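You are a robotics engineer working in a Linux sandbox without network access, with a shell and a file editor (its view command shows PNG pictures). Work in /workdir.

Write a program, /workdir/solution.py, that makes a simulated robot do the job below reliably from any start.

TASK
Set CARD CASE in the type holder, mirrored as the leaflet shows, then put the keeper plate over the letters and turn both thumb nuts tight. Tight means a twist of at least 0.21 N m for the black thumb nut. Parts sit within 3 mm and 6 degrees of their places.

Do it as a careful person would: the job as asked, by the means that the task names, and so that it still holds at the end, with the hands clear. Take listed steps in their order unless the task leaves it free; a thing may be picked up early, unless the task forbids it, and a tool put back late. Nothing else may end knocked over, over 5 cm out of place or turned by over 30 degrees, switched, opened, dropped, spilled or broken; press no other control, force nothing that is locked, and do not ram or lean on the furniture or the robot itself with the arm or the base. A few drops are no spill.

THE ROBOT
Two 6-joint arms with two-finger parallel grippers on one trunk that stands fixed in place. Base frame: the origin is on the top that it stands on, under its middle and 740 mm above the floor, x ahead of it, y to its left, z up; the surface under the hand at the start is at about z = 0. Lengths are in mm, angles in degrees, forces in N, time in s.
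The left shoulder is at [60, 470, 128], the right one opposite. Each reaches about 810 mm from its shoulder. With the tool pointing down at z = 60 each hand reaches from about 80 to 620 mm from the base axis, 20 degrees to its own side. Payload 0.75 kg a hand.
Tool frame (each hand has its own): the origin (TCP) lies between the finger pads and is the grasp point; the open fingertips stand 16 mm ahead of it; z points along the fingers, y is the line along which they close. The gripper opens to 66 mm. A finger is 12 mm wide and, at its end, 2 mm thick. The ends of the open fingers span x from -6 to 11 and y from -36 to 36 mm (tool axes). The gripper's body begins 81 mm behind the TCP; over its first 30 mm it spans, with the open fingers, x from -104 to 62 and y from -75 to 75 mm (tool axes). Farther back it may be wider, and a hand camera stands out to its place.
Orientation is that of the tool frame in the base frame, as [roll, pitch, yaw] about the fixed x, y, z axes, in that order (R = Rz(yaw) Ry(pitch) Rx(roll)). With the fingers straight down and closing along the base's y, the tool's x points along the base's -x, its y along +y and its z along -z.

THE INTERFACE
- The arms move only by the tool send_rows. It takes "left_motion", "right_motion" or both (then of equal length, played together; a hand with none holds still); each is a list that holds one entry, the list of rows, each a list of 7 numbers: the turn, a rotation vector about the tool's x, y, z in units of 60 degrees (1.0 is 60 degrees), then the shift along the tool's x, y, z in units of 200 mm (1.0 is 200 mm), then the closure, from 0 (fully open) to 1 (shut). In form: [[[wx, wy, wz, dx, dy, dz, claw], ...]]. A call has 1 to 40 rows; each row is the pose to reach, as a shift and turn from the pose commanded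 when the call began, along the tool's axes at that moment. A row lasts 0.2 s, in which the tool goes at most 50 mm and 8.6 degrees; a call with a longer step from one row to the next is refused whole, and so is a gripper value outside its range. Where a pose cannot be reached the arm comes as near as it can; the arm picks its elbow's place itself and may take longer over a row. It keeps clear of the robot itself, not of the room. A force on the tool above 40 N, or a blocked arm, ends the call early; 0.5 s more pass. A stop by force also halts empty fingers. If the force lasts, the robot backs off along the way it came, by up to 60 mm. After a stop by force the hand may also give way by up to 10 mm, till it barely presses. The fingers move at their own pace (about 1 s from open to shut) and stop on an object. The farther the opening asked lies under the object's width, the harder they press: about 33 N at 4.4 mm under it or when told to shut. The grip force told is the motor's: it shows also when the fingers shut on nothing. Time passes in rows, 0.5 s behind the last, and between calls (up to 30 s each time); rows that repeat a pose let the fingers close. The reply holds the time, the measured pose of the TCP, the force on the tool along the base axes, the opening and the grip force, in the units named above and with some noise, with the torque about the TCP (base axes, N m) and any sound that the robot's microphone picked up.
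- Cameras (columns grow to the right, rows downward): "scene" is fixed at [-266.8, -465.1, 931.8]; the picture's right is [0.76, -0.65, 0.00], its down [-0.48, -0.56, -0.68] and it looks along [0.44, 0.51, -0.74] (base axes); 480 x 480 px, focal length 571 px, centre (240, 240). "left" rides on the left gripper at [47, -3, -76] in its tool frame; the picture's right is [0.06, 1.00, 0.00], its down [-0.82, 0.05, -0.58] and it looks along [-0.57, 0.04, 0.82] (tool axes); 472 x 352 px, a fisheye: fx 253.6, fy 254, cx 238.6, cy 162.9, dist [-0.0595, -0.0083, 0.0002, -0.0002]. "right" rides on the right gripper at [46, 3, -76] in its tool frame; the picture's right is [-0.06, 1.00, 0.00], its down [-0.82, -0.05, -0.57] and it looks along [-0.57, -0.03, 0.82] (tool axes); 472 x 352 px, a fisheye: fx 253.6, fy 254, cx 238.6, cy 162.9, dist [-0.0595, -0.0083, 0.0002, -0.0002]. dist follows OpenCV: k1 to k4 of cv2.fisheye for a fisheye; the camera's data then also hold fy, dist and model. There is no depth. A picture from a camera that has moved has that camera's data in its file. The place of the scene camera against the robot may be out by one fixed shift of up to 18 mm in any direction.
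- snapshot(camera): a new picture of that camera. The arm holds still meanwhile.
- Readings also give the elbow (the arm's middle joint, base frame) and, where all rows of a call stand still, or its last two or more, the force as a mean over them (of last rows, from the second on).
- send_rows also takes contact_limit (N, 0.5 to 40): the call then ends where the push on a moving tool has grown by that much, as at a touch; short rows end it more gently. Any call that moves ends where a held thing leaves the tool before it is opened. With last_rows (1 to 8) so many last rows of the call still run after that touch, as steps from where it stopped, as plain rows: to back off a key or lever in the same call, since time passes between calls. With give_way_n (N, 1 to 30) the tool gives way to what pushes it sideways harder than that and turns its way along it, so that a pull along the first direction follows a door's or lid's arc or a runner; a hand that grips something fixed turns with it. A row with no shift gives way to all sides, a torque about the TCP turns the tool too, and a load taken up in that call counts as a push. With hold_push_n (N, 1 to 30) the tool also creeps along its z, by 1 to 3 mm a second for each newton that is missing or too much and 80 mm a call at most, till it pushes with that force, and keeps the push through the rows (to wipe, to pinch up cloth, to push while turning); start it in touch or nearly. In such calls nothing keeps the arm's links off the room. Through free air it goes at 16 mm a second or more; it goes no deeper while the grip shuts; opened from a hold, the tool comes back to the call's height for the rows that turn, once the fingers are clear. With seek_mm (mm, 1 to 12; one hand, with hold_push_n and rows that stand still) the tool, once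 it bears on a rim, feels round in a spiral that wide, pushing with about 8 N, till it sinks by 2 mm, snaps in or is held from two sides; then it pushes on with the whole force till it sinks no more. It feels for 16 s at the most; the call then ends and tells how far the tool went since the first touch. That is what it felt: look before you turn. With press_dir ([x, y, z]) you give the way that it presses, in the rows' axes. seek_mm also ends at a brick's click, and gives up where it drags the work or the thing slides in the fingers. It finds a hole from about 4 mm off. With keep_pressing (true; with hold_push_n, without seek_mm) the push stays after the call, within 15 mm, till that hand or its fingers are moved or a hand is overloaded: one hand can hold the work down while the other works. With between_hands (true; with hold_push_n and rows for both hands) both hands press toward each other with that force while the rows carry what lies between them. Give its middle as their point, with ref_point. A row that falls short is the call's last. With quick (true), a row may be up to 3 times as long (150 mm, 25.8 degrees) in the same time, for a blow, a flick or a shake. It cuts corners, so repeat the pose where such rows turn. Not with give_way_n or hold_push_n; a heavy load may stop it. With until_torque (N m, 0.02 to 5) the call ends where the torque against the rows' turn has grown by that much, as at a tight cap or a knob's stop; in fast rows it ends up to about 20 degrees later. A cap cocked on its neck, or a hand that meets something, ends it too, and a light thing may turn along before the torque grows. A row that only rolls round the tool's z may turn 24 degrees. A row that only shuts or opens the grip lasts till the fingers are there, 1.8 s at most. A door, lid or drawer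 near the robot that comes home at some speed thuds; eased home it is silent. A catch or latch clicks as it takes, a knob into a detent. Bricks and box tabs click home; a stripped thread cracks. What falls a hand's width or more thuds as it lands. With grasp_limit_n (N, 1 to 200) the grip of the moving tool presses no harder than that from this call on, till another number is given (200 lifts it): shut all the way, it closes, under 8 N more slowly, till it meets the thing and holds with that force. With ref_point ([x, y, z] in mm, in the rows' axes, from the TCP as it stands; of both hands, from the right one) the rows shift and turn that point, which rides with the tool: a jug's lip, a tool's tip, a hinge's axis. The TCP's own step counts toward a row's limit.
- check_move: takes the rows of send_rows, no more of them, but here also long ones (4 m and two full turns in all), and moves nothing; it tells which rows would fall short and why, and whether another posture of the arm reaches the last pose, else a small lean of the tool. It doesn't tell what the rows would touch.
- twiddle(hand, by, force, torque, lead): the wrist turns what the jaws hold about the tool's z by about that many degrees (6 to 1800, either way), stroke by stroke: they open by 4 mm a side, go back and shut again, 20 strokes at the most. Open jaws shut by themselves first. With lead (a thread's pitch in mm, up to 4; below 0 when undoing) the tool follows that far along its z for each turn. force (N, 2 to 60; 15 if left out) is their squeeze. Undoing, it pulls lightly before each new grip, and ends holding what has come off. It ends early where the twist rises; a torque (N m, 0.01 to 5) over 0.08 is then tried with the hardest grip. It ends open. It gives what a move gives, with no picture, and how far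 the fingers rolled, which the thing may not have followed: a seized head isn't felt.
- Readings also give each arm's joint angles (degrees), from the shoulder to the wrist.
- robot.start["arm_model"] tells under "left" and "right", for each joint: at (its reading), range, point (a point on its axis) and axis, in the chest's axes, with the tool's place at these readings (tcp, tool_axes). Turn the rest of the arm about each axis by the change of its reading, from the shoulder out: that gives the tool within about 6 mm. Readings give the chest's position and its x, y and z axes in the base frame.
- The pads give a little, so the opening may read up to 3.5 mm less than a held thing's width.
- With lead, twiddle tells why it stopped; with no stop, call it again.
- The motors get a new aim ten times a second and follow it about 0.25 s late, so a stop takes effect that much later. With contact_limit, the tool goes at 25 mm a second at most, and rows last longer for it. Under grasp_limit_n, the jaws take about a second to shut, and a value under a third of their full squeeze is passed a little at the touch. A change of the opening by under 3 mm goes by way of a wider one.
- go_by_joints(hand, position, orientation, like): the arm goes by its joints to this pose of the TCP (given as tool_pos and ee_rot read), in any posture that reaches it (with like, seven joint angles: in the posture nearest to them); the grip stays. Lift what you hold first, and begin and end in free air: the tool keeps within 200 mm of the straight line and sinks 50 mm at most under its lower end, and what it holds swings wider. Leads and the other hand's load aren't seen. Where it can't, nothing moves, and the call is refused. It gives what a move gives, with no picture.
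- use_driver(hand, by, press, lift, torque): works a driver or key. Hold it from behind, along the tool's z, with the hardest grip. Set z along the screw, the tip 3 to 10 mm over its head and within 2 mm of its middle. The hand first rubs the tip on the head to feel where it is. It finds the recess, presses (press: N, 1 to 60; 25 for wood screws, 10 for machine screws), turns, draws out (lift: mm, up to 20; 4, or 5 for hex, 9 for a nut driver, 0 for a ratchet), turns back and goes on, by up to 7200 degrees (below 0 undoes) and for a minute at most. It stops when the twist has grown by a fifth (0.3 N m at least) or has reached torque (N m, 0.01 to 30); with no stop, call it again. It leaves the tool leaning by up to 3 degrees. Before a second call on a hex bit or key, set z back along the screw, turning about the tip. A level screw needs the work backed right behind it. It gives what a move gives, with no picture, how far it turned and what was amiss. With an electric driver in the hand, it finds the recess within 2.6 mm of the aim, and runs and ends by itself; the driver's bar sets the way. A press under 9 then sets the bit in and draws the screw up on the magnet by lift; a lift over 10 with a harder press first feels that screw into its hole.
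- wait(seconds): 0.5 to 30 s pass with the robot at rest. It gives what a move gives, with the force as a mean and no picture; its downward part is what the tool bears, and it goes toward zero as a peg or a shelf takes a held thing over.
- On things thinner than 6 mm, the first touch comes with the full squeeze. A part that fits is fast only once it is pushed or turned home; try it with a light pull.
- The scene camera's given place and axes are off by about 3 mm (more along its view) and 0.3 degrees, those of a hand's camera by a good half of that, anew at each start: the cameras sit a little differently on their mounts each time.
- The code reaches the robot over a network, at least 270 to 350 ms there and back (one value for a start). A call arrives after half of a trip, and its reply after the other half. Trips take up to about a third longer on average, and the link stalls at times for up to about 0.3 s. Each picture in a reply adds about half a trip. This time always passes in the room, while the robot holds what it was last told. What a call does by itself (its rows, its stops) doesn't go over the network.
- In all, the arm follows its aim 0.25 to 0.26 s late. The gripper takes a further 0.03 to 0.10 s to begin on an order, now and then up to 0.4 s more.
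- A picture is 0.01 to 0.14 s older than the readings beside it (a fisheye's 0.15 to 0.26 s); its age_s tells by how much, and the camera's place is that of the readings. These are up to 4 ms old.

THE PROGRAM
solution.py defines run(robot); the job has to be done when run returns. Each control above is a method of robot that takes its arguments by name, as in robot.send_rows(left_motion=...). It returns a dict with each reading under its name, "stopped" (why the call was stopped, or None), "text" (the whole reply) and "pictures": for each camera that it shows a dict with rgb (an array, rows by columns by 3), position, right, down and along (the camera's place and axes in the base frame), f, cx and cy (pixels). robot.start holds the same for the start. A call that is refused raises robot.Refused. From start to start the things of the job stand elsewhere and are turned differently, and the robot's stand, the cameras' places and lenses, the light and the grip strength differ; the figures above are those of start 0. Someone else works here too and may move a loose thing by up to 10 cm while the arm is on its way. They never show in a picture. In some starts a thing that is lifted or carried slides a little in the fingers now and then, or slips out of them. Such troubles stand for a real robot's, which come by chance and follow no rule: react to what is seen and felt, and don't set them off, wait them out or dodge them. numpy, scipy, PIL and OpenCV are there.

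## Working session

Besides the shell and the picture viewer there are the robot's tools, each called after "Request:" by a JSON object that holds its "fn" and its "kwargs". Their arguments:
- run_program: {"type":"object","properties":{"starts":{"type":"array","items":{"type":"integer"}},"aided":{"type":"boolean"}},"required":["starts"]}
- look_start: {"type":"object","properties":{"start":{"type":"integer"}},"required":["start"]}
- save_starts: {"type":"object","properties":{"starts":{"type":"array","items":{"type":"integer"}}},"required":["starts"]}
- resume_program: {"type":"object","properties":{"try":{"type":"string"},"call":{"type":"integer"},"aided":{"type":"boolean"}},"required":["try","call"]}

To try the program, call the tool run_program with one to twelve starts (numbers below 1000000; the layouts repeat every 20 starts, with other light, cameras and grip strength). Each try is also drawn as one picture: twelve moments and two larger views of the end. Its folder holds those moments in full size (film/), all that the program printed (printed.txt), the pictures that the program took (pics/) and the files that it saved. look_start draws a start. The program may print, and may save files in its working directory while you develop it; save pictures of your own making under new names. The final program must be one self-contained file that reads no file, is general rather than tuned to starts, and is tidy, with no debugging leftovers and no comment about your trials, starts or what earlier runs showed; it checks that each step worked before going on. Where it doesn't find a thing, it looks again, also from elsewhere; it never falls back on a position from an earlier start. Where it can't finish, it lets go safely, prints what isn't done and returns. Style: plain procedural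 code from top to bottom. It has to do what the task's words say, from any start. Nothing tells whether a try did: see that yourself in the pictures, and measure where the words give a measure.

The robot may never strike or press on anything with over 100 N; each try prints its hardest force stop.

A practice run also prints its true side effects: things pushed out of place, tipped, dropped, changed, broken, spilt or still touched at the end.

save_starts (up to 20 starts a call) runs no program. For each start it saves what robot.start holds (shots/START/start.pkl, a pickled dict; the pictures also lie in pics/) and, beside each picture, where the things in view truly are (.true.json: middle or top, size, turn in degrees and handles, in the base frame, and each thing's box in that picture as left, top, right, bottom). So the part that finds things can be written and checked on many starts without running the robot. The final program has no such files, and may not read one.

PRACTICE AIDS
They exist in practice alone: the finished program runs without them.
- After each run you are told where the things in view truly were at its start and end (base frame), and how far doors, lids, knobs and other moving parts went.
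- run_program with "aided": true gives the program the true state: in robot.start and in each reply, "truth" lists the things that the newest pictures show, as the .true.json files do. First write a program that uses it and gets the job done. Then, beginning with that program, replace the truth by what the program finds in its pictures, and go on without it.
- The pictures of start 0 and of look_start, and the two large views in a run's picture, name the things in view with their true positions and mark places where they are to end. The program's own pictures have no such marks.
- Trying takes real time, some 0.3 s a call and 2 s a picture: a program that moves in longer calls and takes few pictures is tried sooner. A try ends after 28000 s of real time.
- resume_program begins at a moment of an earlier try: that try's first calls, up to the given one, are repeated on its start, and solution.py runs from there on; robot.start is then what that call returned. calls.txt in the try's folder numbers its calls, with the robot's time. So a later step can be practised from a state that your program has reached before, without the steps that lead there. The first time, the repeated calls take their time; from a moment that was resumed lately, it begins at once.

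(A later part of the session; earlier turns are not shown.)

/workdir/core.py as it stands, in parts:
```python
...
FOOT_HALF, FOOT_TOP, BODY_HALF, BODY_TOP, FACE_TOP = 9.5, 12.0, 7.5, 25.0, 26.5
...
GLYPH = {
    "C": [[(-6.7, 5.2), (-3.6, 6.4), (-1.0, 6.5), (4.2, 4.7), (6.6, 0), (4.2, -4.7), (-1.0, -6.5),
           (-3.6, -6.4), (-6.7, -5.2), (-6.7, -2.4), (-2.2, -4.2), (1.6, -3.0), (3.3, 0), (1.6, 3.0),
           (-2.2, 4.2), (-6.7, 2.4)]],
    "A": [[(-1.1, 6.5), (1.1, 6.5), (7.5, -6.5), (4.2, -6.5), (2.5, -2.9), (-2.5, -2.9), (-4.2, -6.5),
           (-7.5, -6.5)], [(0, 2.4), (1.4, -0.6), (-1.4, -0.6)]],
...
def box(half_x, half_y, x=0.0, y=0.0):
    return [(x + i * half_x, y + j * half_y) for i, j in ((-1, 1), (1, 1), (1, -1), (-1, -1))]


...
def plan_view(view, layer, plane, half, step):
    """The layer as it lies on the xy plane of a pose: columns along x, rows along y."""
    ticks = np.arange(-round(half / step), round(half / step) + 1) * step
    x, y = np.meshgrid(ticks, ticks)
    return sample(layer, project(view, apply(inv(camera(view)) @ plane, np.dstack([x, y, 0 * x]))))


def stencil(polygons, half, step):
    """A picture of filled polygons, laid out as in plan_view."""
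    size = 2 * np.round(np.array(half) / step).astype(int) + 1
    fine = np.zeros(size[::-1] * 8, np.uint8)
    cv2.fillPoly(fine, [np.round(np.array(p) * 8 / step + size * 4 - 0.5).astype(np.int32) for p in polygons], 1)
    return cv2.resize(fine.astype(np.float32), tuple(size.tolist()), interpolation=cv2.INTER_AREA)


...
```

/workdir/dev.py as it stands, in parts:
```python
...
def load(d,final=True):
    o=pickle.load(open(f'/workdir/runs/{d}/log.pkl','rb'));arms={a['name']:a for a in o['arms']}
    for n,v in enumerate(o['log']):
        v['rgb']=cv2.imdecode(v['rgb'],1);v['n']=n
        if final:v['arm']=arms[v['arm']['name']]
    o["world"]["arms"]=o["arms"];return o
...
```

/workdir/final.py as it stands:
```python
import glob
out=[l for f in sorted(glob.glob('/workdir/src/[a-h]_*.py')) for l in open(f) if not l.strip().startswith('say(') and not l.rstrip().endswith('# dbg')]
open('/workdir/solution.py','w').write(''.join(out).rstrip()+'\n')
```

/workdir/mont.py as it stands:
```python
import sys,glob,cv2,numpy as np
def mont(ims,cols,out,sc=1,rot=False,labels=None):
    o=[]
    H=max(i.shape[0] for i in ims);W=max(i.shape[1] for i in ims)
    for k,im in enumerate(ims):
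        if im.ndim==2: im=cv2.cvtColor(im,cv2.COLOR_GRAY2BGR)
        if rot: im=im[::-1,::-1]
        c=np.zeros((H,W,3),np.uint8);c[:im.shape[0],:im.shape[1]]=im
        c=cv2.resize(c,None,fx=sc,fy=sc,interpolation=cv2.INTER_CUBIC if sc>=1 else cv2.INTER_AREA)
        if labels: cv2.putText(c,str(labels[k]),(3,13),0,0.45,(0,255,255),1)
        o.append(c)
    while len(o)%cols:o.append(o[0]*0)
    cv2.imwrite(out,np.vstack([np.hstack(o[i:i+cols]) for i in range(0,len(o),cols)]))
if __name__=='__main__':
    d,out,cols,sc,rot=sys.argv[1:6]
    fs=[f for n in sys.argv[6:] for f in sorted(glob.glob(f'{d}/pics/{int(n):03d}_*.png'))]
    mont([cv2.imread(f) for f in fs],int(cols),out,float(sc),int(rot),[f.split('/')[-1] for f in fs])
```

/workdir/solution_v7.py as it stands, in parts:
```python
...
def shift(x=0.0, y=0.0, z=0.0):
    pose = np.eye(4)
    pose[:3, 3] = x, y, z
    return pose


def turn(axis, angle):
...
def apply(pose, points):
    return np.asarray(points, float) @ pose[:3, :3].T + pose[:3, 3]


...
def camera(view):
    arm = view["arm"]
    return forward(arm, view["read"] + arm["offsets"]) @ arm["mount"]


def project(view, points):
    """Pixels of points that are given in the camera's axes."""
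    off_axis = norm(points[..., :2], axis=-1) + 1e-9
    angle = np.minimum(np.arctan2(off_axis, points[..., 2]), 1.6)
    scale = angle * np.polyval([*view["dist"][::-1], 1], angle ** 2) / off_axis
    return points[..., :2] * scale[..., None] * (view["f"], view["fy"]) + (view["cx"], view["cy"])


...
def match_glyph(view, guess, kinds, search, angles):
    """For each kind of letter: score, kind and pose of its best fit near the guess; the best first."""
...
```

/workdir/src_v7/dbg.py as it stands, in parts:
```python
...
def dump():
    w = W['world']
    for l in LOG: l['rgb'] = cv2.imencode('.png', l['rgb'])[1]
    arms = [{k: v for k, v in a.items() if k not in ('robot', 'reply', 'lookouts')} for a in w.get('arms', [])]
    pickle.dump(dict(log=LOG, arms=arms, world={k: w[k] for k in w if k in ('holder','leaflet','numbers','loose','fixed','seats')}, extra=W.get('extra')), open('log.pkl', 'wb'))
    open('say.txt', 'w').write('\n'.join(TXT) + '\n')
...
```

Request:
{"fn": "resume_program", "kwargs": {"try": "032_start104561", "call": 340, "aided": true}}

```text
start 104561: the program ran to its end; ended at 1660 s after 522 calls; force stops 0; side effects: none; picture: runs/034_start104561/film.png
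truly, at the start (base frame, mm): brass letter c block middle [331.0, 213.0, 13.0], turned 177.0 degrees; brass letter a block middle [182.0, 16.0, 13.0], turned -164.0 degrees; brass letter r block middle [296.0, 229.0, 13.0], turned -82.0 degrees; brass letter d block middle [316.0, -100.0, 13.0], turned 63.0 degrees; brass letter c block middle [188.0, -163.0, 13.0], turned -84.0 degrees; brass letter a block middle [344.0, 129.0, 13.0], turned -157.0 degrees; brass letter s block middle [160.0, 254.0, 13.0], turned 18.0 degrees; brass letter e block middle [393.0, 245.0, 13.0], turned 10.0 degrees; blue keeper plate middle [212.0, -297.0, 18.0], turned 1.0 degrees; black thumb nut middle [301.0, 424.0, 8.0], turned -161.0 degrees; black thumb nut middle [416.0, -247.0, 8.0], turned 105.0 degrees; brass letter n block middle [360.0, 285.0, 13.0], turned -94.0 degrees; leaflet middle [539.0, 78.0, 133.0], turned -97.0 degrees; brass letter p block middle [265.0, -175.0, 13.0], turned -85.0 degrees; plate rest middle [212.0, -297.0, 7.0], turned -90.0 degrees
truly, at the end (base frame, mm): brass letter c block middle [295.0, 25.0, 19.0], turned -90.0 degrees; brass letter a block middle [265.0, 44.0, 19.0], turned -90.0 degrees; brass letter r block middle [295.0, 58.0, 19.0], turned -90.0 degrees; brass letter d block middle [295.0, 73.0, 19.0], turned -90.0 degrees; brass letter c block middle [265.0, 27.0, 19.0], turned -90.0 degrees; brass letter a block middle [295.0, 41.0, 19.0], turned -90.0 degrees; brass letter s block middle [265.0, 59.0, 19.0], turned -90.0 degrees; brass letter e block middle [265.0, 73.0, 19.0], turned -91.0 degrees; blue keeper plate middle [280.0, 51.0, 22.0], turned -90.0 degrees; black thumb nut middle [280.0, 110.0, 34.0], turned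 -141.0 degrees; black thumb nut middle [280.0, -10.0, 34.0], turned -161.0 degrees; plate rest middle [212.0, -297.0, 7.0], turned -90.0 degrees; brass letter n block middle [360.0, 283.0, 13.0], turned -94.0 degrees
Step broken off: test.
Step broken off: a letter stood in the way.
Step broken off: the left arm was stopped on its way.
```

```bash
cd /workdir && python3 final.py; grep -E "SETBACK|raise|relay|pick .* N |work in|plate down|plate laid" runs/034_start104561/say.txt | cut -c1-140
```

```text
[4 p0 659s] SETBACK test 
[29 p11 701s] plate laid 0.0 [ 0. -0.  0.  0. -0. -0.]
[75 p24 800s] pick left N width 14.1 15.0 tilt 0.0 [-3.6  0.  32.3]
[76 p24 802s] relay left [ 275.  330. -150.]
[84 p25 816s] SETBACK a letter stood in the way 
[111 p36 863s] plate laid 0.0 [-0. -0.  0.  0.  0.  0.]
[137 p42 917s] SETBACK the left arm was stopped on its way 
[165 p53 968s] plate laid 0.0 [-0. -0. -0. -0.  0.  0.]
[203 p63 1057s] raise left [232.1  282.42   2.4 ] 14.54
[263 p71 1175s] work in [0 0] [ 1.29  2.57 20.12]
[264 p71 1180s] work in [0 0] [ 0.65  4.36 20.05]
[265 p71 1184s] work in [0 0] [ 0.29  0.36 12.96]
[267 p71 1187s] plate down [0.22 0.7  5.48]
[269 p71 1190s] plate down [ 0.28  0.52 -0.09]
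[273 p72 1196s] plate laid 0.72 [ 0.5   0.48 -0.28  0.32 -0.54 -0.15]
[299 p76 1240s] work in [0 0] [1.08 0.48 6.66]
[395 p81 1431s] work in [0 0] [-0.33 -0.18  7.47]
[511 p83 1636s] pick left N width 14.1 15.0 tilt 0.0 [-3.6  0.  32.3]
```

```bash
cd /workdir && grep -B9 -A1 "stopped on its way" runs/034_start104561/say.txt | cut -c1-400; grep -h "send_rows STOP" runs/0[23]*/say.txt | grep -v "torque grew" | sed 's/^[^]]*] //; s/[0-9.]\+/N/g' | cut -c1-200 | sort | uniq -c
```

```text
[117 p38 871s] seated? E 0.46 12.0 4.5
[121 p39 887s] read nut 0.59 0.92 1.01 [ 406.78 -247.31]
[121 p39 887s]    examined True TRUE black thumb nut [416.0, -247.0, 8.0] 105.0 0
[125 p40 896s] read None [(0.95, 'N'), (0.8, 'A')] [ 272.43  328.25 -150.  ]
[128 p41 900s] read nut 0.56 0.84 1.01 [293.98 424.24]
[128 p41 900s]    examined True TRUE black thumb nut [301.0, 424.0, 8.0] -161.0 0
[128 p41 900s] [('plate', 203, -297, 14, 0), ('P', 256, -176, 0, 0), ('letter', 381, 262, 11, 98), ('nut', 407, -247, 0, 0), ('N', 273, 328, 0, 0), ('nut', 294, 424, 0, 0)]
[136 p42 914s] pick left letter width 12.6 13.4 tilt 48.0 [-0.   12.15 15.4 ]
[137 p42 917s] send_rows STOP stopped in row 9 (left hand): the held thing left the tool; the commanded pose is now the measured one []
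[137 p42 917s] SETBACK the left arm was stopped on its way 
[165 p53 968s] plate laid 0.0 [-0. -0. -0. -0.  0.  0.]
      1 send_rows STOP stopped in row N (left hand): the force on the tool changed by as much as was asked; the commanded pose now lies on the row's line, as far along as the tool got []
     16 send_rows STOP stopped in row N (left hand): the held thing left the tool; the commanded pose is now the measured one []
      1 send_rows STOP stopped in row N (right hand): the force on the tool changed by as much as was asked; the commanded pose now lies on the row's line, as far along as the tool got []
      5 send_rows STOP stopped in row N (right hand): the held thing left the tool; the commanded pose is now the measured one []
```

```bash
cd /workdir && cp -r src src_v8 && python3 final.py && cp solution.py solution_v8.py && wc -l solution.py && awk 'length>116' solution.py | wc -l; grep -nE "say\(|dbg|W\[|open\(|pickle|truth|traceback" solution.py; grep -n "print(" solution.py; python3 - <<'E'
import ast,re,builtins,symtable
s=open('/workdir/solution.py').read();t=ast.parse(s)
import solution
names=[n for n in vars(solution) if not n.startswith('__')]
print('unused',[n for n in names if len(re.findall(r'\b'+n+r'\b',s))<2])
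def walk(tb):
    for sy in tb.get_symbols():
        if sy.is_global() and sy.is_referenced() and sy.get_name() not in vars(solution) and not hasattr(builtins,sy.get_name()): print('undefined',tb.get_name(),sy.get_name())
    for c in tb.get_children(): walk(c)
walk(symtable.symtable(s,'s','exec'))
E
```

```text
1802 solution.py
0
1793:            print(f"Step broken off: {setback}.")
1796:        print(f"Not done: {', '.join(missing) or 'the whole job'}. Reason: {reasons[-1]}.")
1802:    print(f"The hands are not clear. Reason: {reasons[-1]}.")
unused ['run']
undefined top x
undefined top ys
undefined top zs
undefined top y
undefined top z
undefined top half
```

Request:
{"fn": "run_program", "kwargs": {"starts": [200000,210141,220282,230423,240564,250706,260847,270988,281130,291271,301412,311555], "aided": false}}

```text
start 200000: the program ran to its end; ended at 1426 s after 782 calls; force stops 0; side effects: none; picture: runs/035_start200000/film.png
truly, at the start (base frame, mm): brass letter c block middle [128.0, 160.0, 13.0], turned -141.0 degrees; brass letter a block middle [102.0, 69.0, 13.0], turned 142.0 degrees; brass letter r block middle [188.0, 445.0, 13.0], turned 13.0 degrees; brass letter d block middle [123.0, -121.0, 13.0], turned 70.0 degrees; brass letter c block middle [319.0, 71.0, 13.0], turned 107.0 degrees; brass letter a block middle [300.0, -9.0, 13.0], turned -175.0 degrees; brass letter s block middle [175.0, -43.0, 13.0], turned -72.0 degrees; brass letter e block middle [233.0, 368.0, 13.0], turned -156.0 degrees; blue keeper plate middle [268.0, -257.0, 18.0], turned -4.0 degrees; black thumb nut middle [260.0, -46.0, 8.0], turned -177.0 degrees; black thumb nut middle [329.0, 252.0, 8.0], turned 96.0 degrees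; brass letter n block middle [310.0, 335.0, 13.0], turned -94.0 degrees; plate rest middle [268.0, -257.0, 7.0], turned -95.0 degrees; leaflet middle [489.0, 102.0, 133.0], turned -94.0 degrees; brass letter p block middle [215.0, -125.0, 13.0], turned -85.0 degrees
truly, at the end (base frame, mm): brass letter c block middle [245.0, 75.0, 19.0], turned -90.0 degrees; brass letter a block middle [245.0, 91.0, 19.0], turned -90.0 degrees; brass letter r block middle [245.0, 107.0, 19.0], turned -90.0 degrees; brass letter d block middle [245.0, 123.0, 19.0], turned -90.0 degrees; brass letter c block middle [215.0, 77.0, 19.0], turned -90.0 degrees; brass letter a block middle [215.0, 94.0, 19.0], turned -90.0 degrees; brass letter s block middle [215.0, 109.0, 19.0], turned -90.0 degrees; brass letter e block middle [215.0, 123.0, 19.0], turned -90.0 degrees; blue keeper plate middle [230.0, 101.0, 22.0], turned 90.0 degrees; black thumb nut middle [230.0, 40.0, 34.0], turned -110.0 degrees; black thumb nut middle [230.0, 160.0, 34.0], turned 137.0 degrees; brass letter n block middle [310.0, 335.0, 13.0], turned -94.0 degrees; plate rest middle [268.0, -257.0, 7.0], turned -95.0 degrees
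Step broken off: the fingers missed the letter.

start 210141: the program ran to its end; ended at 1209 s after 624 calls; force stops 0; side effects: none; picture: runs/035_start210141/film.png
truly, at the start (base frame, mm): brass letter c block middle [331.0, 213.0, 13.0], turned 177.0 degrees; brass letter a block middle [182.0, 16.0, 13.0], turned -164.0 degrees; brass letter r block middle [296.0, 229.0, 13.0], turned -82.0 degrees; brass letter d block middle [316.0, -100.0, 13.0], turned 63.0 degrees; brass letter c block middle [188.0, -163.0, 13.0], turned -84.0 degrees; brass letter a block middle [344.0, 129.0, 13.0], turned -157.0 degrees; brass letter s block middle [160.0, 254.0, 13.0], turned 18.0 degrees; brass letter e block middle [393.0, 245.0, 13.0], turned 10.0 degrees; blue keeper plate middle [212.0, -297.0, 18.0], turned 1.0 degrees; black thumb nut middle [301.0, 424.0, 8.0], turned -161.0 degrees; black thumb nut middle [416.0, -247.0, 8.0], turned 105.0 degrees; brass letter p block middle [265.0, -175.0, 13.0], turned -85.0 degrees; brass letter n block middle [360.0, 285.0, 13.0], turned -94.0 degrees; leaflet middle [539.0, 78.0, 133.0], turned -97.0 degrees; plate rest middle [212.0, -297.0, 7.0], turned -90.0 degrees
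truly, at the end (base frame, mm): brass letter c block middle [295.0, 25.0, 19.0], turned -90.0 degrees; brass letter a block middle [265.0, 44.0, 19.0], turned -90.0 degrees; brass letter r block middle [295.0, 58.0, 19.0], turned -90.0 degrees; brass letter d block middle [295.0, 74.0, 19.0], turned -90.0 degrees; brass letter c block middle [265.0, 27.0, 19.0], turned -90.0 degrees; brass letter a block middle [295.0, 41.0, 19.0], turned -90.0 degrees; brass letter s block middle [265.0, 59.0, 19.0], turned 90.0 degrees; brass letter e block middle [265.0, 74.0, 19.0], turned -90.0 degrees; blue keeper plate middle [281.0, 50.0, 22.0], turned -90.0 degrees; black thumb nut middle [280.0, 110.0, 34.0], turned -145.0 degrees; black thumb nut middle [280.0, -10.0, 34.0], turned -156.0 degrees; plate rest middle [212.0, -297.0, 7.0], turned -90.0 degrees; brass letter n block middle [360.0, 285.0, 13.0], turned -94.0 degrees

start 220282: the program ran to its end; ended at 1374 s after 717 calls; force stops 0; side effects: none; picture: runs/035_start220282/film.png
truly, at the start (base frame, mm): brass letter c block middle [129.0, 264.0, 13.0], turned 29.0 degrees; brass letter a block middle [290.0, -63.0, 13.0], turned -143.0 degrees; brass letter r block middle [286.0, 265.0, 13.0], turned 98.0 degrees; brass letter d block middle [130.0, -318.0, 13.0], turned 30.0 degrees; brass letter c block middle [71.0, -68.0, 13.0], turned 29.0 degrees; brass letter a block middle [194.0, 147.0, 13.0], turned -70.0 degrees; brass letter s block middle [256.0, 142.0, 13.0], turned -142.0 degrees; brass letter e block middle [83.0, -16.0, 13.0], turned -122.0 degrees; blue keeper plate middle [314.0, -382.0, 18.0], turned 10.0 degrees; black thumb nut middle [19.0,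 122.0, 8.0], turned 167.0 degrees; black thumb nut middle [211.0, -254.0, 8.0], turned 167.0 degrees; leaflet middle [491.0, -41.0, 133.0], turned -88.0 degrees; brass letter n block middle [260.0, 185.0, 13.0], turned -94.0 degrees; brass letter p block middle [165.0, -275.0, 13.0], turned -85.0 degrees; plate rest middle [314.0, -382.0, 7.0], turned -81.0 degrees
truly, at the end (base frame, mm): brass letter c block middle [165.0, -72.0, 19.0], turned -90.0 degrees; brass letter a block middle [195.0, -57.0, 19.0], turned -90.0 degrees; brass letter r block middle [195.0, -41.0, 19.0], turned -90.0 degrees; brass letter d block middle [195.0, -25.0, 19.0], turned -90.0 degrees; brass letter c block middle [195.0, -75.0, 19.0], turned -90.0 degrees; brass letter a block middle [165.0, -55.0, 19.0], turned -90.0 degrees; brass letter s block middle [165.0, -40.0, 19.0], turned -90.0 degrees; brass letter e block middle [165.0, -26.0, 19.0], turned -90.0 degrees; blue keeper plate middle [180.0, -50.0, 22.0], turned 90.0 degrees; black thumb nut middle [180.0, 10.0, 34.0], turned -118.0 degrees; black thumb nut middle [180.0, -110.0, 34.0], turned -108.0 degrees; plate rest middle [314.0, -382.0, 7.0], turned -81.0 degrees; brass letter p block middle [165.0, -275.0, 13.0], turned -85.0 degrees

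start 230423: the program ran to its end; ended at 1248 s after 662 calls; force stops 0; side effects: none; picture: runs/035_start230423/film.png
truly, at the start (base frame, mm): brass letter c block middle [445.0, 260.0, 13.0], turned -84.0 degrees; brass letter a block middle [308.0, -103.0, 13.0], turned 90.0 degrees; brass letter r block middle [395.0, -67.0, 13.0], turned 152.0 degrees; brass letter d block middle [426.0, 50.0, 13.0], turned -171.0 degrees; brass letter c block middle [216.0, -241.0, 13.0], turned 67.0 degrees; brass letter a block middle [399.0, 125.0, 13.0], turned -97.0 degrees; brass letter s block middle [329.0, 370.0, 13.0], turned -102.0 degrees; brass letter e block middle [292.0, 284.0, 13.0], turned 27.0 degrees; blue keeper plate middle [446.0, -355.0, 18.0], turned -11.0 degrees; black thumb nut middle [509.0, 227.0, 8.0], turned 149.0 degrees; black thumb nut middle [114.0, -268.0, 8.0], turned -51.0 degrees; brass letter p block middle [315.0, -225.0, 13.0], turned -85.0 degrees; brass letter n block middle [410.0, 235.0, 13.0], turned -94.0 degrees; plate rest middle [446.0, -355.0, 7.0], turned -102.0 degrees; leaflet middle [651.0, 16.0, 133.0], turned -90.0 degrees
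truly, at the end (base frame, mm): brass letter c block middle [345.0, -25.0, 19.0], turned -90.0 degrees; brass letter a block middle [315.0, -6.0, 19.0], turned -90.0 degrees; brass letter r block middle [345.0, 7.0, 19.0], turned -90.0 degrees; brass letter d block middle [345.0, 24.0, 19.0], turned -90.0 degrees; brass letter c block middle [315.0, -23.0, 19.0], turned -90.0 degrees; brass letter a block middle [345.0, -9.0, 19.0], turned -90.0 degrees; brass letter s block middle [315.0, 9.0, 19.0], turned 90.0 degrees; brass letter e block middle [315.0, 23.0, 19.0], turned -90.0 degrees; blue keeper plate middle [330.0, 0.0, 22.0], turned 90.0 degrees; black thumb nut middle [330.0, 60.0, 34.0], turned -126.0 degrees; black thumb nut middle [330.0, -60.0, 34.0], turned 1.0 degrees; plate rest middle [446.0, -355.0, 7.0], turned -102.0 degrees; brass letter p block middle [315.0, -225.0, 13.0], turned -85.0 degrees; brass letter n block middle [410.0, 235.0, 13.0], turned -94.0 degrees

start 240564: the program ran to its end; ended at 1740 s after 888 calls; force stops 0; side effects: none; picture: runs/035_start240564/film.png
truly, at the start (base frame, mm): brass letter c block middle [141.0, 163.0, 13.0], turned -102.0 degrees; brass letter a block middle [207.0, 190.0, 13.0], turned 99.0 degrees; brass letter r block middle [385.0, 176.0, 13.0], turned 151.0 degrees; brass letter d block middle [175.0, -183.0, 13.0], turned -177.0 degrees; brass letter c block middle [413.0, -112.0, 13.0], turned -87.0 degrees; brass letter a block middle [378.0, -35.0, 13.0], turned 172.0 degrees; brass letter s block middle [430.0, 300.0, 13.0], turned 160.0 degrees; brass letter e block middle [347.0, 156.0, 13.0], turned -24.0 degrees; blue keeper plate middle [482.0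, -308.0, 18.0], turned 29.0 degrees; black thumb nut middle [264.0, -49.0, 8.0], turned -88.0 degrees; black thumb nut middle [446.0, 5.0, 8.0], turned 104.0 degrees; brass letter n block middle [410.0, 235.0, 13.0], turned -94.0 degrees; brass letter p block middle [315.0, -225.0, 13.0], turned -85.0 degrees; leaflet middle [609.0, 21.0, 133.0], turned -86.0 degrees; plate rest middle [482.0, -308.0, 7.0], turned -62.0 degrees
truly, at the end (base frame, mm): brass letter c block middle [345.0, -25.0, 19.0], turned -90.0 degrees; brass letter a block middle [345.0, -9.0, 19.0], turned -90.0 degrees; brass letter r block middle [345.0, 7.0, 19.0], turned -90.0 degrees; brass letter d block middle [345.0, 23.0, 19.0], turned -90.0 degrees; brass letter c block middle [315.0, -23.0, 19.0], turned -90.0 degrees; brass letter a block middle [315.0, -6.0, 19.0], turned -90.0 degrees; brass letter s block middle [315.0, 9.0, 19.0], turned -90.0 degrees; brass letter e block middle [315.0, 23.0, 19.0], turned -90.0 degrees; blue keeper plate middle [330.0, -1.0, 22.0], turned 90.0 degrees; black thumb nut middle [330.0, -60.0, 34.0], turned -33.0 degrees; black thumb nut middle [330.0, 60.0, 34.0], turned 170.0 degrees; brass letter p block middle [315.0, -225.0, 13.0], turned -85.0 degrees; plate rest middle [482.0, -308.0, 7.0], turned -62.0 degrees; brass letter n block middle [410.0, 235.0, 13.0], turned -94.0 degrees
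Step broken off: the left arm was stopped on its way.
Step broken off: the left arm was stopped on its way.

start 250706: the program ran to its end; ended at 1260 s after 643 calls; force stops 0; side effects: none; picture: runs/035_start250706/film.png
truly, at the start (base frame, mm): brass letter c block middle [249.0, 294.0, 13.0], turned -120.0 degrees; brass letter a block middle [311.0, 153.0, 13.0], turned -27.0 degrees; brass letter r block middle [305.0, 105.0, 13.0], turned 146.0 degrees; brass letter d block middle [314.0, 59.0, 13.0], turned 157.0 degrees; brass letter c block middle [351.0, -39.0, 13.0], turned -152.0 degrees; brass letter a block middle [250.0, -100.0, 13.0], turned -149.0 degrees; brass letter s block middle [401.0, 78.0, 13.0], turned -46.0 degrees; brass letter e block middle [274.0, 55.0, 13.0], turned -158.0 degrees; blue keeper plate middle [152.0, -257.0, 18.0], turned 10.0 degrees; black thumb nut middle [43.0, 245.0, 8.0], turned -139.0 degrees; black thumb nut middle [153.0, 305.0, 8.0], turned -67.0 degrees; brass letter p block middle [215.0, -125.0, 13.0], turned -85.0 degrees; brass letter n block middle [310.0, 335.0, 13.0], turned -94.0 degrees; leaflet middle [544.0, 122.0, 133.0], turned -95.0 degrees; plate rest middle [152.0, -257.0, 7.0], turned -81.0 degrees
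truly, at the end (base frame, mm): brass letter c block middle [245.0, 75.0, 19.0], turned -90.0 degrees; brass letter a block middle [245.0, 91.0, 19.0], turned -90.0 degrees; brass letter r block middle [245.0, 107.0, 19.0], turned -90.0 degrees; brass letter d block middle [245.0, 123.0, 19.0], turned -90.0 degrees; brass letter c block middle [215.0, 77.0, 19.0], turned -90.0 degrees; brass letter a block middle [215.0, 94.0, 19.0], turned -90.0 degrees; brass letter s block middle [215.0, 109.0, 19.0], turned -90.0 degrees; brass letter e block middle [215.0, 123.0, 19.0], turned -90.0 degrees; blue keeper plate middle [230.0, 101.0, 22.0], turned -90.0 degrees; black thumb nut middle [230.0, 40.0, 34.0], turned -41.0 degrees; black thumb nut middle [230.0, 160.0, 34.0], turned 2.0 degrees; brass letter n block middle [310.0, 335.0, 13.0], turned -94.0 degrees; plate rest middle [152.0, -257.0, 7.0], turned -81.0 degrees
Step broken off: the left arm was stopped on its way.

start 260847: the program ran to its end; ended at 1359 s after 667 calls; force stops 0; side effects: none; picture: runs/035_start260847/film.png
truly, at the start (base frame, mm): brass letter c block middle [183.0, 190.0, 13.0], turned 101.0 degrees; brass letter a block middle [279.0, 231.0, 13.0], turned 153.0 degrees; brass letter r block middle [162.0, 259.0, 13.0], turned 59.0 degrees; brass letter d block middle [117.0, 51.0, 13.0], turned 170.0 degrees; brass letter c block middle [275.0, -131.0, 13.0], turned -154.0 degrees; brass letter a block middle [170.0, -174.0, 13.0], turned 76.0 degrees; brass letter s block middle [75.0, 93.0, 13.0], turned 28.0 degrees; brass letter e block middle [233.0, 296.0, 13.0], turned -171.0 degrees; blue keeper plate middle [135.0, -296.0, 18.0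], turned 33.0 degrees; black thumb nut middle [181.0, -101.0, 8.0], turned 112.0 degrees; black thumb nut middle [339.0, 83.0, 8.0], turned 145.0 degrees; leaflet middle [504.0, 62.0, 133.0], turned -95.0 degrees; brass letter n block middle [310.0, 285.0, 13.0], turned -94.0 degrees; brass letter p block middle [215.0, -175.0, 13.0], turned -85.0 degrees; plate rest middle [135.0, -296.0, 7.0], turned -58.0 degrees
truly, at the end (base frame, mm): brass letter c block middle [245.0, 25.0, 19.0], turned -90.0 degrees; brass letter a block middle [245.0, 41.0, 19.0], turned -90.0 degrees; brass letter r block middle [245.0, 58.0, 19.0], turned -90.0 degrees; brass letter d block middle [245.0, 73.0, 19.0], turned -90.0 degrees; brass letter c block middle [215.0, 27.0, 19.0], turned -90.0 degrees; brass letter a block middle [215.0, 44.0, 19.0], turned -90.0 degrees; brass letter s block middle [215.0, 59.0, 19.0], turned 90.0 degrees; brass letter e block middle [215.0, 73.0, 19.0], turned -90.0 degrees; blue keeper plate middle [230.0, 50.0, 22.0], turned -90.0 degrees; black thumb nut middle [230.0, -10.0, 34.0], turned 174.0 degrees; black thumb nut middle [230.0, 110.0, 34.0], turned -158.0 degrees; brass letter n block middle [310.0, 285.0, 13.0], turned -94.0 degrees; plate rest middle [135.0, -296.0, 7.0], turned -58.0 degrees

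start 270988: the program ran to its end; ended at 1089 s after 558 calls; force stops 0; side effects: none; picture: runs/035_start270988/film.png
truly, at the start (base frame, mm): brass letter c block middle [294.0, 237.0, 13.0], turned 70.0 degrees; brass letter a block middle [282.0, 341.0, 13.0], turned 38.0 degrees; brass letter r block middle [173.0, 62.0, 13.0], turned 40.0 degrees; brass letter d block middle [277.0, 189.0, 13.0], turned 70.0 degrees; brass letter c block middle [152.0, 14.0, 13.0], turned 65.0 degrees; brass letter a block middle [93.0, 71.0, 13.0], turned -91.0 degrees; brass letter s block middle [413.0, 203.0, 13.0], turned -29.0 degrees; brass letter e block middle [429.0, 139.0, 13.0], turned -114.0 degrees; blue keeper plate middle [241.0, -289.0, 18.0], turned 32.0 degrees; black thumb nut middle [378.0, -154.0, 8.0], turned -65.0 degrees; black thumb nut middle [358.0, -33.0, 8.0], turned -107.0 degrees; brass letter n block middle [360.0, 285.0, 13.0], turned -94.0 degrees; brass letter p block middle [265.0, -175.0, 13.0], turned -85.0 degrees; leaflet middle [582.0, 124.0, 133.0], turned -84.0 degrees; plate rest middle [241.0, -289.0, 7.0], turned -59.0 degrees
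truly, at the end (base frame, mm): brass letter c block middle [295.0, 25.0, 19.0], turned -90.0 degrees; brass letter a block middle [295.0, 41.0, 19.0], turned -90.0 degrees; brass letter r block middle [295.0, 57.0, 19.0], turned -90.0 degrees; brass letter d block middle [295.0, 73.0, 19.0], turned -90.0 degrees; brass letter c block middle [265.0, 27.0, 19.0], turned -90.0 degrees; brass letter a block middle [265.0, 43.0, 19.0], turned -90.0 degrees; brass letter s block middle [265.0, 59.0, 19.0], turned -90.0 degrees; brass letter e block middle [265.0, 73.0, 19.0], turned -90.0 degrees; blue keeper plate middle [280.0, 51.0, 22.0], turned 90.0 degrees; black thumb nut middle [280.0, -10.0, 34.0], turned 19.0 degrees; black thumb nut middle [280.0, 110.0, 34.0], turned 166.0 degrees; plate rest middle [241.0, -289.0, 7.0], turned -59.0 degrees; brass letter n block middle [360.0, 285.0, 13.0], turned -94.0 degrees

start 281130: the program ran to its end; ended at 1356 s after 681 calls; force stops 0; side effects: none; picture: runs/035_start281130/film.png
truly, at the start (base frame, mm): brass letter c block middle [125.0, 257.0, 13.0], turned 30.0 degrees; brass letter a block middle [270.0, 11.0, 13.0], turned 155.0 degrees; brass letter r block middle [247.0, 249.0, 13.0], turned -1.0 degrees; brass letter d block middle [430.0, 70.0, 13.0], turned 118.0 degrees; brass letter c block middle [134.0, -67.0, 13.0], turned 70.0 degrees; brass letter a block middle [458.0, -46.0, 13.0], turned -160.0 degrees; brass letter s block middle [249.0, -65.0, 13.0], turned 35.0 degrees; brass letter e block middle [126.0, 303.0, 13.0], turned -34.0 degrees; blue keeper plate middle [332.0, -226.0, 18.0], turned -11.0 degrees; black thumb nut middle [428.0, 228.0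, 8.0], turned -31.0 degrees; black thumb nut middle [481.0, 122.0, 8.0], turned -15.0 degrees; brass letter p block middle [315.0, -125.0, 13.0], turned -85.0 degrees; brass letter n block middle [410.0, 335.0, 13.0], turned -94.0 degrees; plate rest middle [332.0, -226.0, 7.0], turned -102.0 degrees; leaflet middle [642.0, 118.0, 133.0], turned -84.0 degrees
truly, at the end (base frame, mm): brass letter c block middle [345.0, 75.0, 19.0], turned -90.0 degrees; brass letter a block middle [345.0, 91.0, 19.0], turned -90.0 degrees; brass letter r block middle [345.0, 107.0, 19.0], turned -90.0 degrees; brass letter d block middle [345.0, 124.0, 19.0], turned -90.0 degrees; brass letter c block middle [315.0, 77.0, 19.0], turned -90.0 degrees; brass letter a block middle [315.0, 94.0, 19.0], turned -90.0 degrees; brass letter s block middle [315.0, 109.0, 19.0], turned 90.0 degrees; brass letter e block middle [315.0, 124.0, 19.0], turned -90.0 degrees; blue keeper plate middle [330.0, 100.0, 22.0], turned 90.0 degrees; black thumb nut middle [330.0, 160.0, 34.0], turned 24.0 degrees; black thumb nut middle [330.0, 40.0, 34.0], turned 36.0 degrees; brass letter n block middle [410.0, 335.0, 13.0], turned -94.0 degrees; plate rest middle [332.0, -226.0, 7.0], turned -102.0 degrees
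Step broken off: the left arm was stopped on its way.

start 291271: the program ran to its end; ended at 1897 s after 986 calls; force stops 0; side effects: none; picture: runs/035_start291271/film.png
truly, at the start (base frame, mm): brass letter c block middle [190.0, 10.0, 13.0], turned -155.0 degrees; brass letter a block middle [175.0, 199.0, 13.0], turned 67.0 degrees; brass letter r block middle [82.0, 134.0, 13.0], turned 155.0 degrees; brass letter d block middle [41.0, 110.0, 13.0], turned 42.0 degrees; brass letter c block middle [82.0, -151.0, 13.0], turned 111.0 degrees; brass letter a block middle [191.0, -143.0, 13.0], turned -150.0 degrees; brass letter s block middle [147.0, -121.0, 13.0], turned 173.0 degrees; brass letter e block middle [74.0, 52.0, 13.0], turned -48.0 degrees; blue keeper plate middle [134.0, -352.0, 18.0], turned -9.0 degrees; black thumb nut middle [185.0, 327.0, 8.0], turned -152.0 degrees; black thumb nut middle [164.0, -240.0, 8.0], turned 38.0 degrees; leaflet middle [408.0, -134.0, 133.0], turned -80.0 degrees; brass letter n block middle [210.0, 235.0, 13.0], turned -94.0 degrees; plate rest middle [134.0, -352.0, 7.0], turned -100.0 degrees; brass letter p block middle [115.0, -225.0, 13.0], turned -85.0 degrees
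truly, at the end (base frame, mm): brass letter c block middle [115.0, -22.0, 19.0], turned -90.0 degrees; brass letter a block middle [115.0, -5.0, 19.0], turned -90.0 degrees; brass letter r block middle [145.0, 9.0, 19.0], turned -90.0 degrees; brass letter d block middle [145.0, 25.0, 19.0], turned -90.0 degrees; brass letter c block middle [145.0, -25.0, 19.0], turned -89.0 degrees; brass letter a block middle [145.0, -7.0, 19.0], turned -90.0 degrees; brass letter s block middle [115.0, 10.0, 19.0], turned -90.0 degrees; brass letter e block middle [115.0, 24.0, 19.0], turned -90.0 degrees; blue keeper plate middle [130.0, 1.0, 22.0], turned 89.0 degrees; black thumb nut middle [130.0, 60.0, 34.0], turned -58.0 degrees; black thumb nut middle [130.0, -60.0, 34.0], turned -95.0 degrees; plate rest middle [134.0, -352.0, 7.0], turned -100.0 degrees; brass letter n block middle [210.0, 235.0, 13.0], turned -94.0 degrees; brass letter p block middle [115.0, -225.0, 13.0], turned -85.0 degrees
Step broken off: the letter is not in the fingers as it should be.
Step broken off: the right arm was stopped on its way.
Step broken off: the nut is not where it was.

start 301412: the program ran to its end; ended at 1463 s after 779 calls; force stops 0; side effects: none; picture: runs/035_start301412/film.png
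truly, at the start (base frame, mm): brass letter c block middle [131.0, -32.0, 13.0], turned 32.0 degrees; brass letter a block middle [389.0, 54.0, 13.0], turned -65.0 degrees; brass letter r block middle [203.0, 79.0, 13.0], turned -171.0 degrees; brass letter d block middle [340.0, 29.0, 13.0], turned 56.0 degrees; brass letter c block middle [289.0, -213.0, 13.0], turned -13.0 degrees; brass letter a block middle [349.0, -191.0, 13.0], turned -173.0 degrees; brass letter s block middle [241.0, 173.0, 13.0], turned 55.0 degrees; brass letter e block middle [102.0, 230.0, 13.0], turned -156.0 degrees; blue keeper plate middle [248.0, -418.0, 18.0], turned -5.0 degrees; black thumb nut middle [181.0, -130.0, 8.0], turned 26.0 degrees; black thumb nut middle [70.0, 38.0, 8.0], turned -99.0 degrees; brass letter p block middle [265.0, -275.0, 13.0], turned -85.0 degrees; leaflet middle [573.0, -145.0, 133.0], turned -86.0 degrees; brass letter n block middle [360.0, 185.0, 13.0], turned -94.0 degrees; plate rest middle [248.0, -418.0, 7.0], turned -96.0 degrees
truly, at the end (base frame, mm): brass letter c block middle [265.0, -72.0, 19.0], turned -90.0 degrees; brass letter a block middle [265.0, -55.0, 19.0], turned -90.0 degrees; brass letter r block middle [295.0, -41.0, 19.0], turned -90.0 degrees; brass letter d block middle [295.0, -25.0, 19.0], turned -90.0 degrees; brass letter c block middle [295.0, -74.0, 19.0], turned -90.0 degrees; brass letter a block middle [295.0, -57.0, 19.0], turned -90.0 degrees; brass letter s block middle [265.0, -40.0, 19.0], turned -90.0 degrees; brass letter e block middle [265.0, -26.0, 19.0], turned -90.0 degrees; blue keeper plate middle [280.0, -50.0, 22.0], turned 90.0 degrees; black thumb nut middle [280.0, -110.0, 34.0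], turned 84.0 degrees; black thumb nut middle [280.0, 10.0, 34.0], turned -110.0 degrees; plate rest middle [248.0, -418.0, 7.0], turned -96.0 degrees; brass letter p block middle [265.0, -275.0, 13.0], turned -85.0 degrees

start 311555: the program ran to its end; ended at 1470 s after 743 calls; force stops 0; side effects: none; picture: runs/035_start311555/film.png
truly, at the start (base frame, mm): brass letter c block middle [202.0, 280.0, 13.0], turned 131.0 degrees; brass letter r block middle [152.0, -179.0, 13.0], turned -92.0 degrees; brass letter d block middle [81.0, -177.0, 13.0], turned 137.0 degrees; brass letter c block middle [232.0, 12.0, 13.0], turned -117.0 degrees; brass letter a block middle [18.0, -77.0, 13.0], turned -21.0 degrees; brass letter s block middle [84.0, 189.0, 13.0], turned -70.0 degrees; brass letter e block middle [280.0, 23.0, 13.0], turned 20.0 degrees; blue keeper plate middle [208.0, -280.0, 18.0], turned 2.0 degrees; black thumb nut middle [161.0, 153.0, 8.0], turned -103.0 degrees; black thumb nut middle [262.0, -152.0, 8.0], turned -16.0 degrees; leaflet middle [426.0, -49.0, 133.0], turned -89.0 degrees; brass letter n block middle [210.0, 235.0, 13.0], turned -94.0 degrees; plate rest middle [208.0, -280.0, 7.0], turned -89.0 degrees; brass letter p block middle [115.0, -225.0, 13.0], turned -85.0 degrees
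truly, at the end (base frame, mm): brass letter c block middle [145.0, -25.0, 19.0], turned -90.0 degrees; brass letter a block middle [145.0, -9.0, 19.0], turned -90.0 degrees; brass letter r block middle [145.0, 7.0, 19.0], turned -90.0 degrees; brass letter d block middle [145.0, 23.0, 19.0], turned -90.0 degrees; brass letter c block middle [115.0, -23.0, 19.0], turned -90.0 degrees; brass letter a block middle [115.0, -6.0, 19.0], turned -90.0 degrees; brass letter s block middle [115.0, 9.0, 19.0], turned -90.0 degrees; brass letter e block middle [115.0, 23.0, 19.0], turned -90.0 degrees; blue keeper plate middle [130.0, 1.0, 22.0], turned -90.0 degrees; black thumb nut middle [130.0, 60.0, 34.0], turned 24.0 degrees; black thumb nut middle [130.0, -60.0, 34.0], turned 18.0 degrees; plate rest middle [208.0, -280.0, 7.0], turned -89.0 degrees; brass letter n block middle [210.0, 235.0, 13.0], turned -94.0 degrees; brass letter p block middle [115.0, -225.0, 13.0], turned -85.0 degrees
Step broken off: the right arm was stopped on its way.
```

```bash
cd /workdir; ls shots | head -30 | tr '\n' ' '; cat gl0.py | head -60; cat > s1.py <<'E'
from dev import *
core.say=lambda *a:None
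YAW={}
for s in range(20):
    for f in glob.glob(f'shots/{s}/**/*.true.json',recursive=True):
        T=json.load(open(f)); T=T if isinstance(T,list) else T.get('things',T)
        for t in T:
            if 'letter s' in t['name']: YAW[s]=(t['centre'],t['yaw'])
print(YAW); pickle.dump(YAW,open('syaw.pkl','wb'))
for d in sorted(glob.glob('runs/0[123]*/log.pkl')):
    o=pickle.load(open(d,'rb'))
    ts=[t for v in o['log'] for t in (v.get('truth') or []) if 'letter s' in t['name']]
    if ts and ts[-1]['centre'][2]==19: print(d[5:-8],ts[-1]['yaw'],end='; ')
E
python3 s1.py
```

```text
0 1 10 11 12 13 14 15 16 17 18 19 2 3 4 5 6 7 8 9 from vis1 import *
from mont import mont
def rays(p,uv):
    uv=np.asarray(uv,float);x=(uv-[p['cx'],p['cy']])/[p['f'],p.get('fy',p['f'])]
    r=np.linalg.norm(x,axis=-1,keepdims=True)+1e-9;t=r.copy();k=p['dist']
    for i in range(8):t2=t*t;t=r/(1+t2*(k[0]+t2*(k[1]+t2*(k[2]+t2*k[3]))))
    return np.concatenate([x/r*np.sin(t),np.cos(t)],-1)
if __name__=='__main__':
  L=pickle.load(open(f'runs/006_start8/log.pkl','rb'))+pickle.load(open(f'runs/006_start0/log.pkl','rb'))
  L=[l for l in L if isinstance(l[0],dict) and 'plate' not in l[0]['name']]
  ims=[];out=[]
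  for i in (1,4,7,10,16,46,22,64,0,3,6,9,12,13,15,18,20,21,30,31,33,34,36,37,51,52,54,56,57,58,63):
    l=L[i];t=l[0];p=classes(l[2]['pictures'][l[1]]);C=camT(p)
    m=(p['a']>.15)&(p['b']<0)&(p['v']>.9);m[:,:180]=0;m[:,300:]=0;m[:70]=0;m[190 if i not in(6,) else 140:]=0
    m&=p['lum']>.8*np.percentile(p['lum'][m],90)
    v,u=np.nonzero(m);d=C[:3,:3]@rays(p,[(np.percentile(u,3)+np.percentile(u,97))/2,(np.percentile(v,3)+np.percentile(v,97))/2]);X=C[:3,3]+d*(26.5-C[2,3])/d[2]
    M=inv(C)@ex(np.array([X[0],X[1],0,0,0,np.radians(t['yaw'])]))
    out.append((t['name'][13],p,M))
    im=sample(p['rgb'],proj(p,ap(M,grid((12,12),.0625,26.5))))[::-1,:,::-1].copy()
    for k in range(-10,11,2):
        for j in range(-10,11,2): cv2.circle(im,(192+k*16,192+j*16),2 if k*j==0 else 1,(0,0,255),-1)
    ims.append(im)
  mont(ims[:8],4,'v/a.png');pickle.dump(out,open('gl.pkl','wb'))
  g=lambda l:(255*(l[2]['pictures'][l[1]]['rgb'][45:145,180:290,::-1]/255.)**.55).astype(np.uint8)
  mont([g(L[i]) for i in (20,56,29)],3,'v/b.png',5,True)
{0: ([175.0, -43.0, 13.0], -72.0), 1: ([160.0, 254.0, 13.0], 18.0), 2: ([256.0, 142.0, 13.0], -142.0), 3: ([329.0, 370.0, 13.0], -102.0), 4: ([430.0, 300.0, 13.0], 160.0), 5: ([396.0, 274.0, 13.0], 121.0), 6: ([401.0, 78.0, 13.0], -46.0), 7: ([75.0, 93.0, 13.0], 28.0), 8: ([413.0, 203.0, 13.0], -29.0), 9: ([197.0, 188.0, 13.0], -61.0), 10: ([249.0, -65.0, 13.0], 35.0), 11: ([147.0, -121.0, 13.0], 173.0), 12: ([241.0, 173.0, 13.0], 55.0), 13: ([421.0, 170.0, 13.0], 110.0), 14: ([154.0, -37.0, 13.0], -94.0), 15: ([84.0, 189.0, 13.0], -70.0), 16: ([262.0, 105.0, 13.0], 124.0), 17: ([234.0, 174.0, 13.0], -168.0), 18: ([177.0, 73.0, 13.0], -10.0), 19: ([251.0, 224.0, 13.0], -166.0)}
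013_start1 -90.0; 013_start11 -90.0; 013_start2 -90.0; 013_start6 -90.0; 018_start0 -90.0; 018_start1 -90.0; 018_start10 -90.0; 018_start11 -90.0; 018_start12 -90.0; 018_start2 -90.0; 018_start3 -90.0; 018_start4 -90.0; 018_start5 -90.0; 018_start7 -90.0; 018_start8 -90.0; 018_start9 -90.0; 019_start13 -90.0; 019_start14 -90.0; 019_start15 -90.0; 019_start16 -90.0; 019_start17 -91.0; 019_start18 -90.0; 019_start19 -90.0; 019_start3 -90.0; 019_start6 -90.0; 024_start300 -90.0; 024_start301 -90.0; 024_start302 -90.0; 024_start303 -90.0; 024_start311 -90.0; 024_start314 -90.0; 024_start315 -90.0; 024_start316 -90.0; 025_start300 -90.0; 026_start315 -90.0; 027_start314 -90.0; 028_start405 -90.0; 028_start408 -90.0; 028_start409 -90.0; 028_start412 -90.0; 029_start406 -91.0; 030_start404 -90.0; 031_start410 -90.0; 033_start104561 -90.0; 033_start163372 -90.0; 034_start104561 -90.0; 
```

```bash
cd /workdir && diff solution_v7.py solution_v8.py; cat > s2.py <<'E'
from dev import *
from multiprocessing import Pool
core.say=lambda *a:None
YAW=pickle.load(open('syaw.pkl','rb'))
def one(d):
    d=d.split('/')[1]; out=[]
    try: o=load(d)
    except Exception: return out
    s=int(d.split('start')[1])%20; c,yaw=YAW[s]
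    for v in o['log']:
        if not v.get('by') or v['by'][-1] not in ('peer','pick'): continue
        g=shift(c[0],c[1],0)@turn('z',yaw); p=apply(inv(camera(v)),(c[0],c[1],13))
        if norm(p)>200 or norm(project(v,p)-(238,110))>70: continue
        a=match_glyph(v,g,'S',22,range(-10,11,1))[0]; b=match_glyph(v,g,'S',22,range(170,191,1))[0]
        if max(a[0],b[0])>.84: out.append((d,v['n'],v['by'][-1],a[0],b[0],v,a[2]))
    return out
if __name__=='__main__':
    R=sum(Pool(4).map(one,sorted(glob.glob('runs/0[123]*/log.pkl'))),[])
    pickle.dump(R,open('sviews.pkl','wb'))
    for by in ('peer','pick'):
        D=np.array([r[3]-r[4] for r in R if r[2]==by]); print(by,len(D),np.round(np.percentile(D,[0,5,25,50,75,100]),4).tolist(),(D<0).sum())
E
python3 s2.py
```

```text
813a814,818
> def backward(kind, pose, margin=0.0):
>     """An N reads the same either way up, so it is kept turned one way. Whether this pose is the other."""
>     return kind == "N" and pose[1, 0] > -margin
> 
> 
820c825
<     if kind == "N" and pose[1, 0] > 0:  # It reads the same either way up, so keep to one way.
---
>     if backward(kind, pose):
1234a1240
>         places = [place for place in places if not backward(thing["kind"], place, 0.4)]
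1308c1314
<             other["sure"] = False
---
>             other["sure"], world["dropped"] = False, True
1507,1508c1513,1514
<     for end, aside in product(ends(arm, hold), (45, -45) if seat["pose"][0, 3] < 200 else (-45, 45)):
<         if travel(world, arm, shift(aside, 0, 55) @ end @ hold, [end @ hold]):
---
>     for end in ends(arm, hold):
>         if travel(world, arm, above(end @ hold, 55), [end @ hold]):
1512,1513c1518
<     end = as_seen(world, look(arm), seat) @ inv(seat["pose"]) @ end
<     glide(arm, above(end @ hold, 50), above(end @ hold, studs + 18))
---
>     glide(arm, above(end @ hold, studs + 18))
1719c1724
<     """Returns a spare letter to where it first stood, if something that fell has knocked it away."""
---
>     """Returns a spare letter to where it first stood, if it was moved on account of something that fell."""
1787a1793
>             print(f"Step broken off: {setback}.")
peer 80 [-0.0008, 0.0006, 0.004, 0.0079, 0.011, 0.0178] 4
pick 82 [-0.0023, -0.0002, 0.0045, 0.0077, 0.0114, 0.0233] 5
```

```bash
cd /workdir && cat > s3.py <<'E'
from dev import *
R=pickle.load(open('sviews.pkl','rb'))
st=.125; T=stencil(GLYPH['S'],(10,10),st); T=cv2.GaussianBlur((T+T[::-1,::-1])/2,(0,0),4)
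mask=np.uint8(stencil([box(6.6,7.4)],(10,10),st)>.5)
P=[]
for d,n,by,a,b,v,pose in R:
    p=plan_view(v,v['rgb'][...,0],pose@shift(z=FACE_TOP),10,st)
    try: cc,Wm=cv2.findTransformECC(T,p,np.eye(2,3,dtype=np.float32),cv2.MOTION_AFFINE,(3,60,1e-5),mask,1)
    except cv2.error: continue
    q=cv2.warpAffine(p,Wm,p.shape,flags=cv2.INTER_LINEAR+cv2.WARP_INVERSE_MAP)
    k=np.polyfit(T[mask>0],q[mask>0],1); P.append((q-k[1])/k[0])
M=np.mean(P,0); np.save('smean.npy',M)
def sh(x): return cv2.resize(np.uint8(np.clip(x,0,1)*255)[::-1],None,fx=3.3,fy=3.3,interpolation=cv2.INTER_CUBIC)
G=cv2.GaussianBlur(stencil(GLYPH['S'],(10,10),st),(0,0),4)
cv2.imwrite('cmp.png',np.vstack([np.hstack([sh(M*.9),sh(.5+1.5*(M-M[::-1,::-1])),sh(np.std(P,0)*4)]),np.hstack([sh(G*.9),sh(.5+1.5*(G-G[::-1,::-1])),sh(.5+1.5*(M-G))])]))
print(len(P))
E
python3 s3.py
```

```text
162
```

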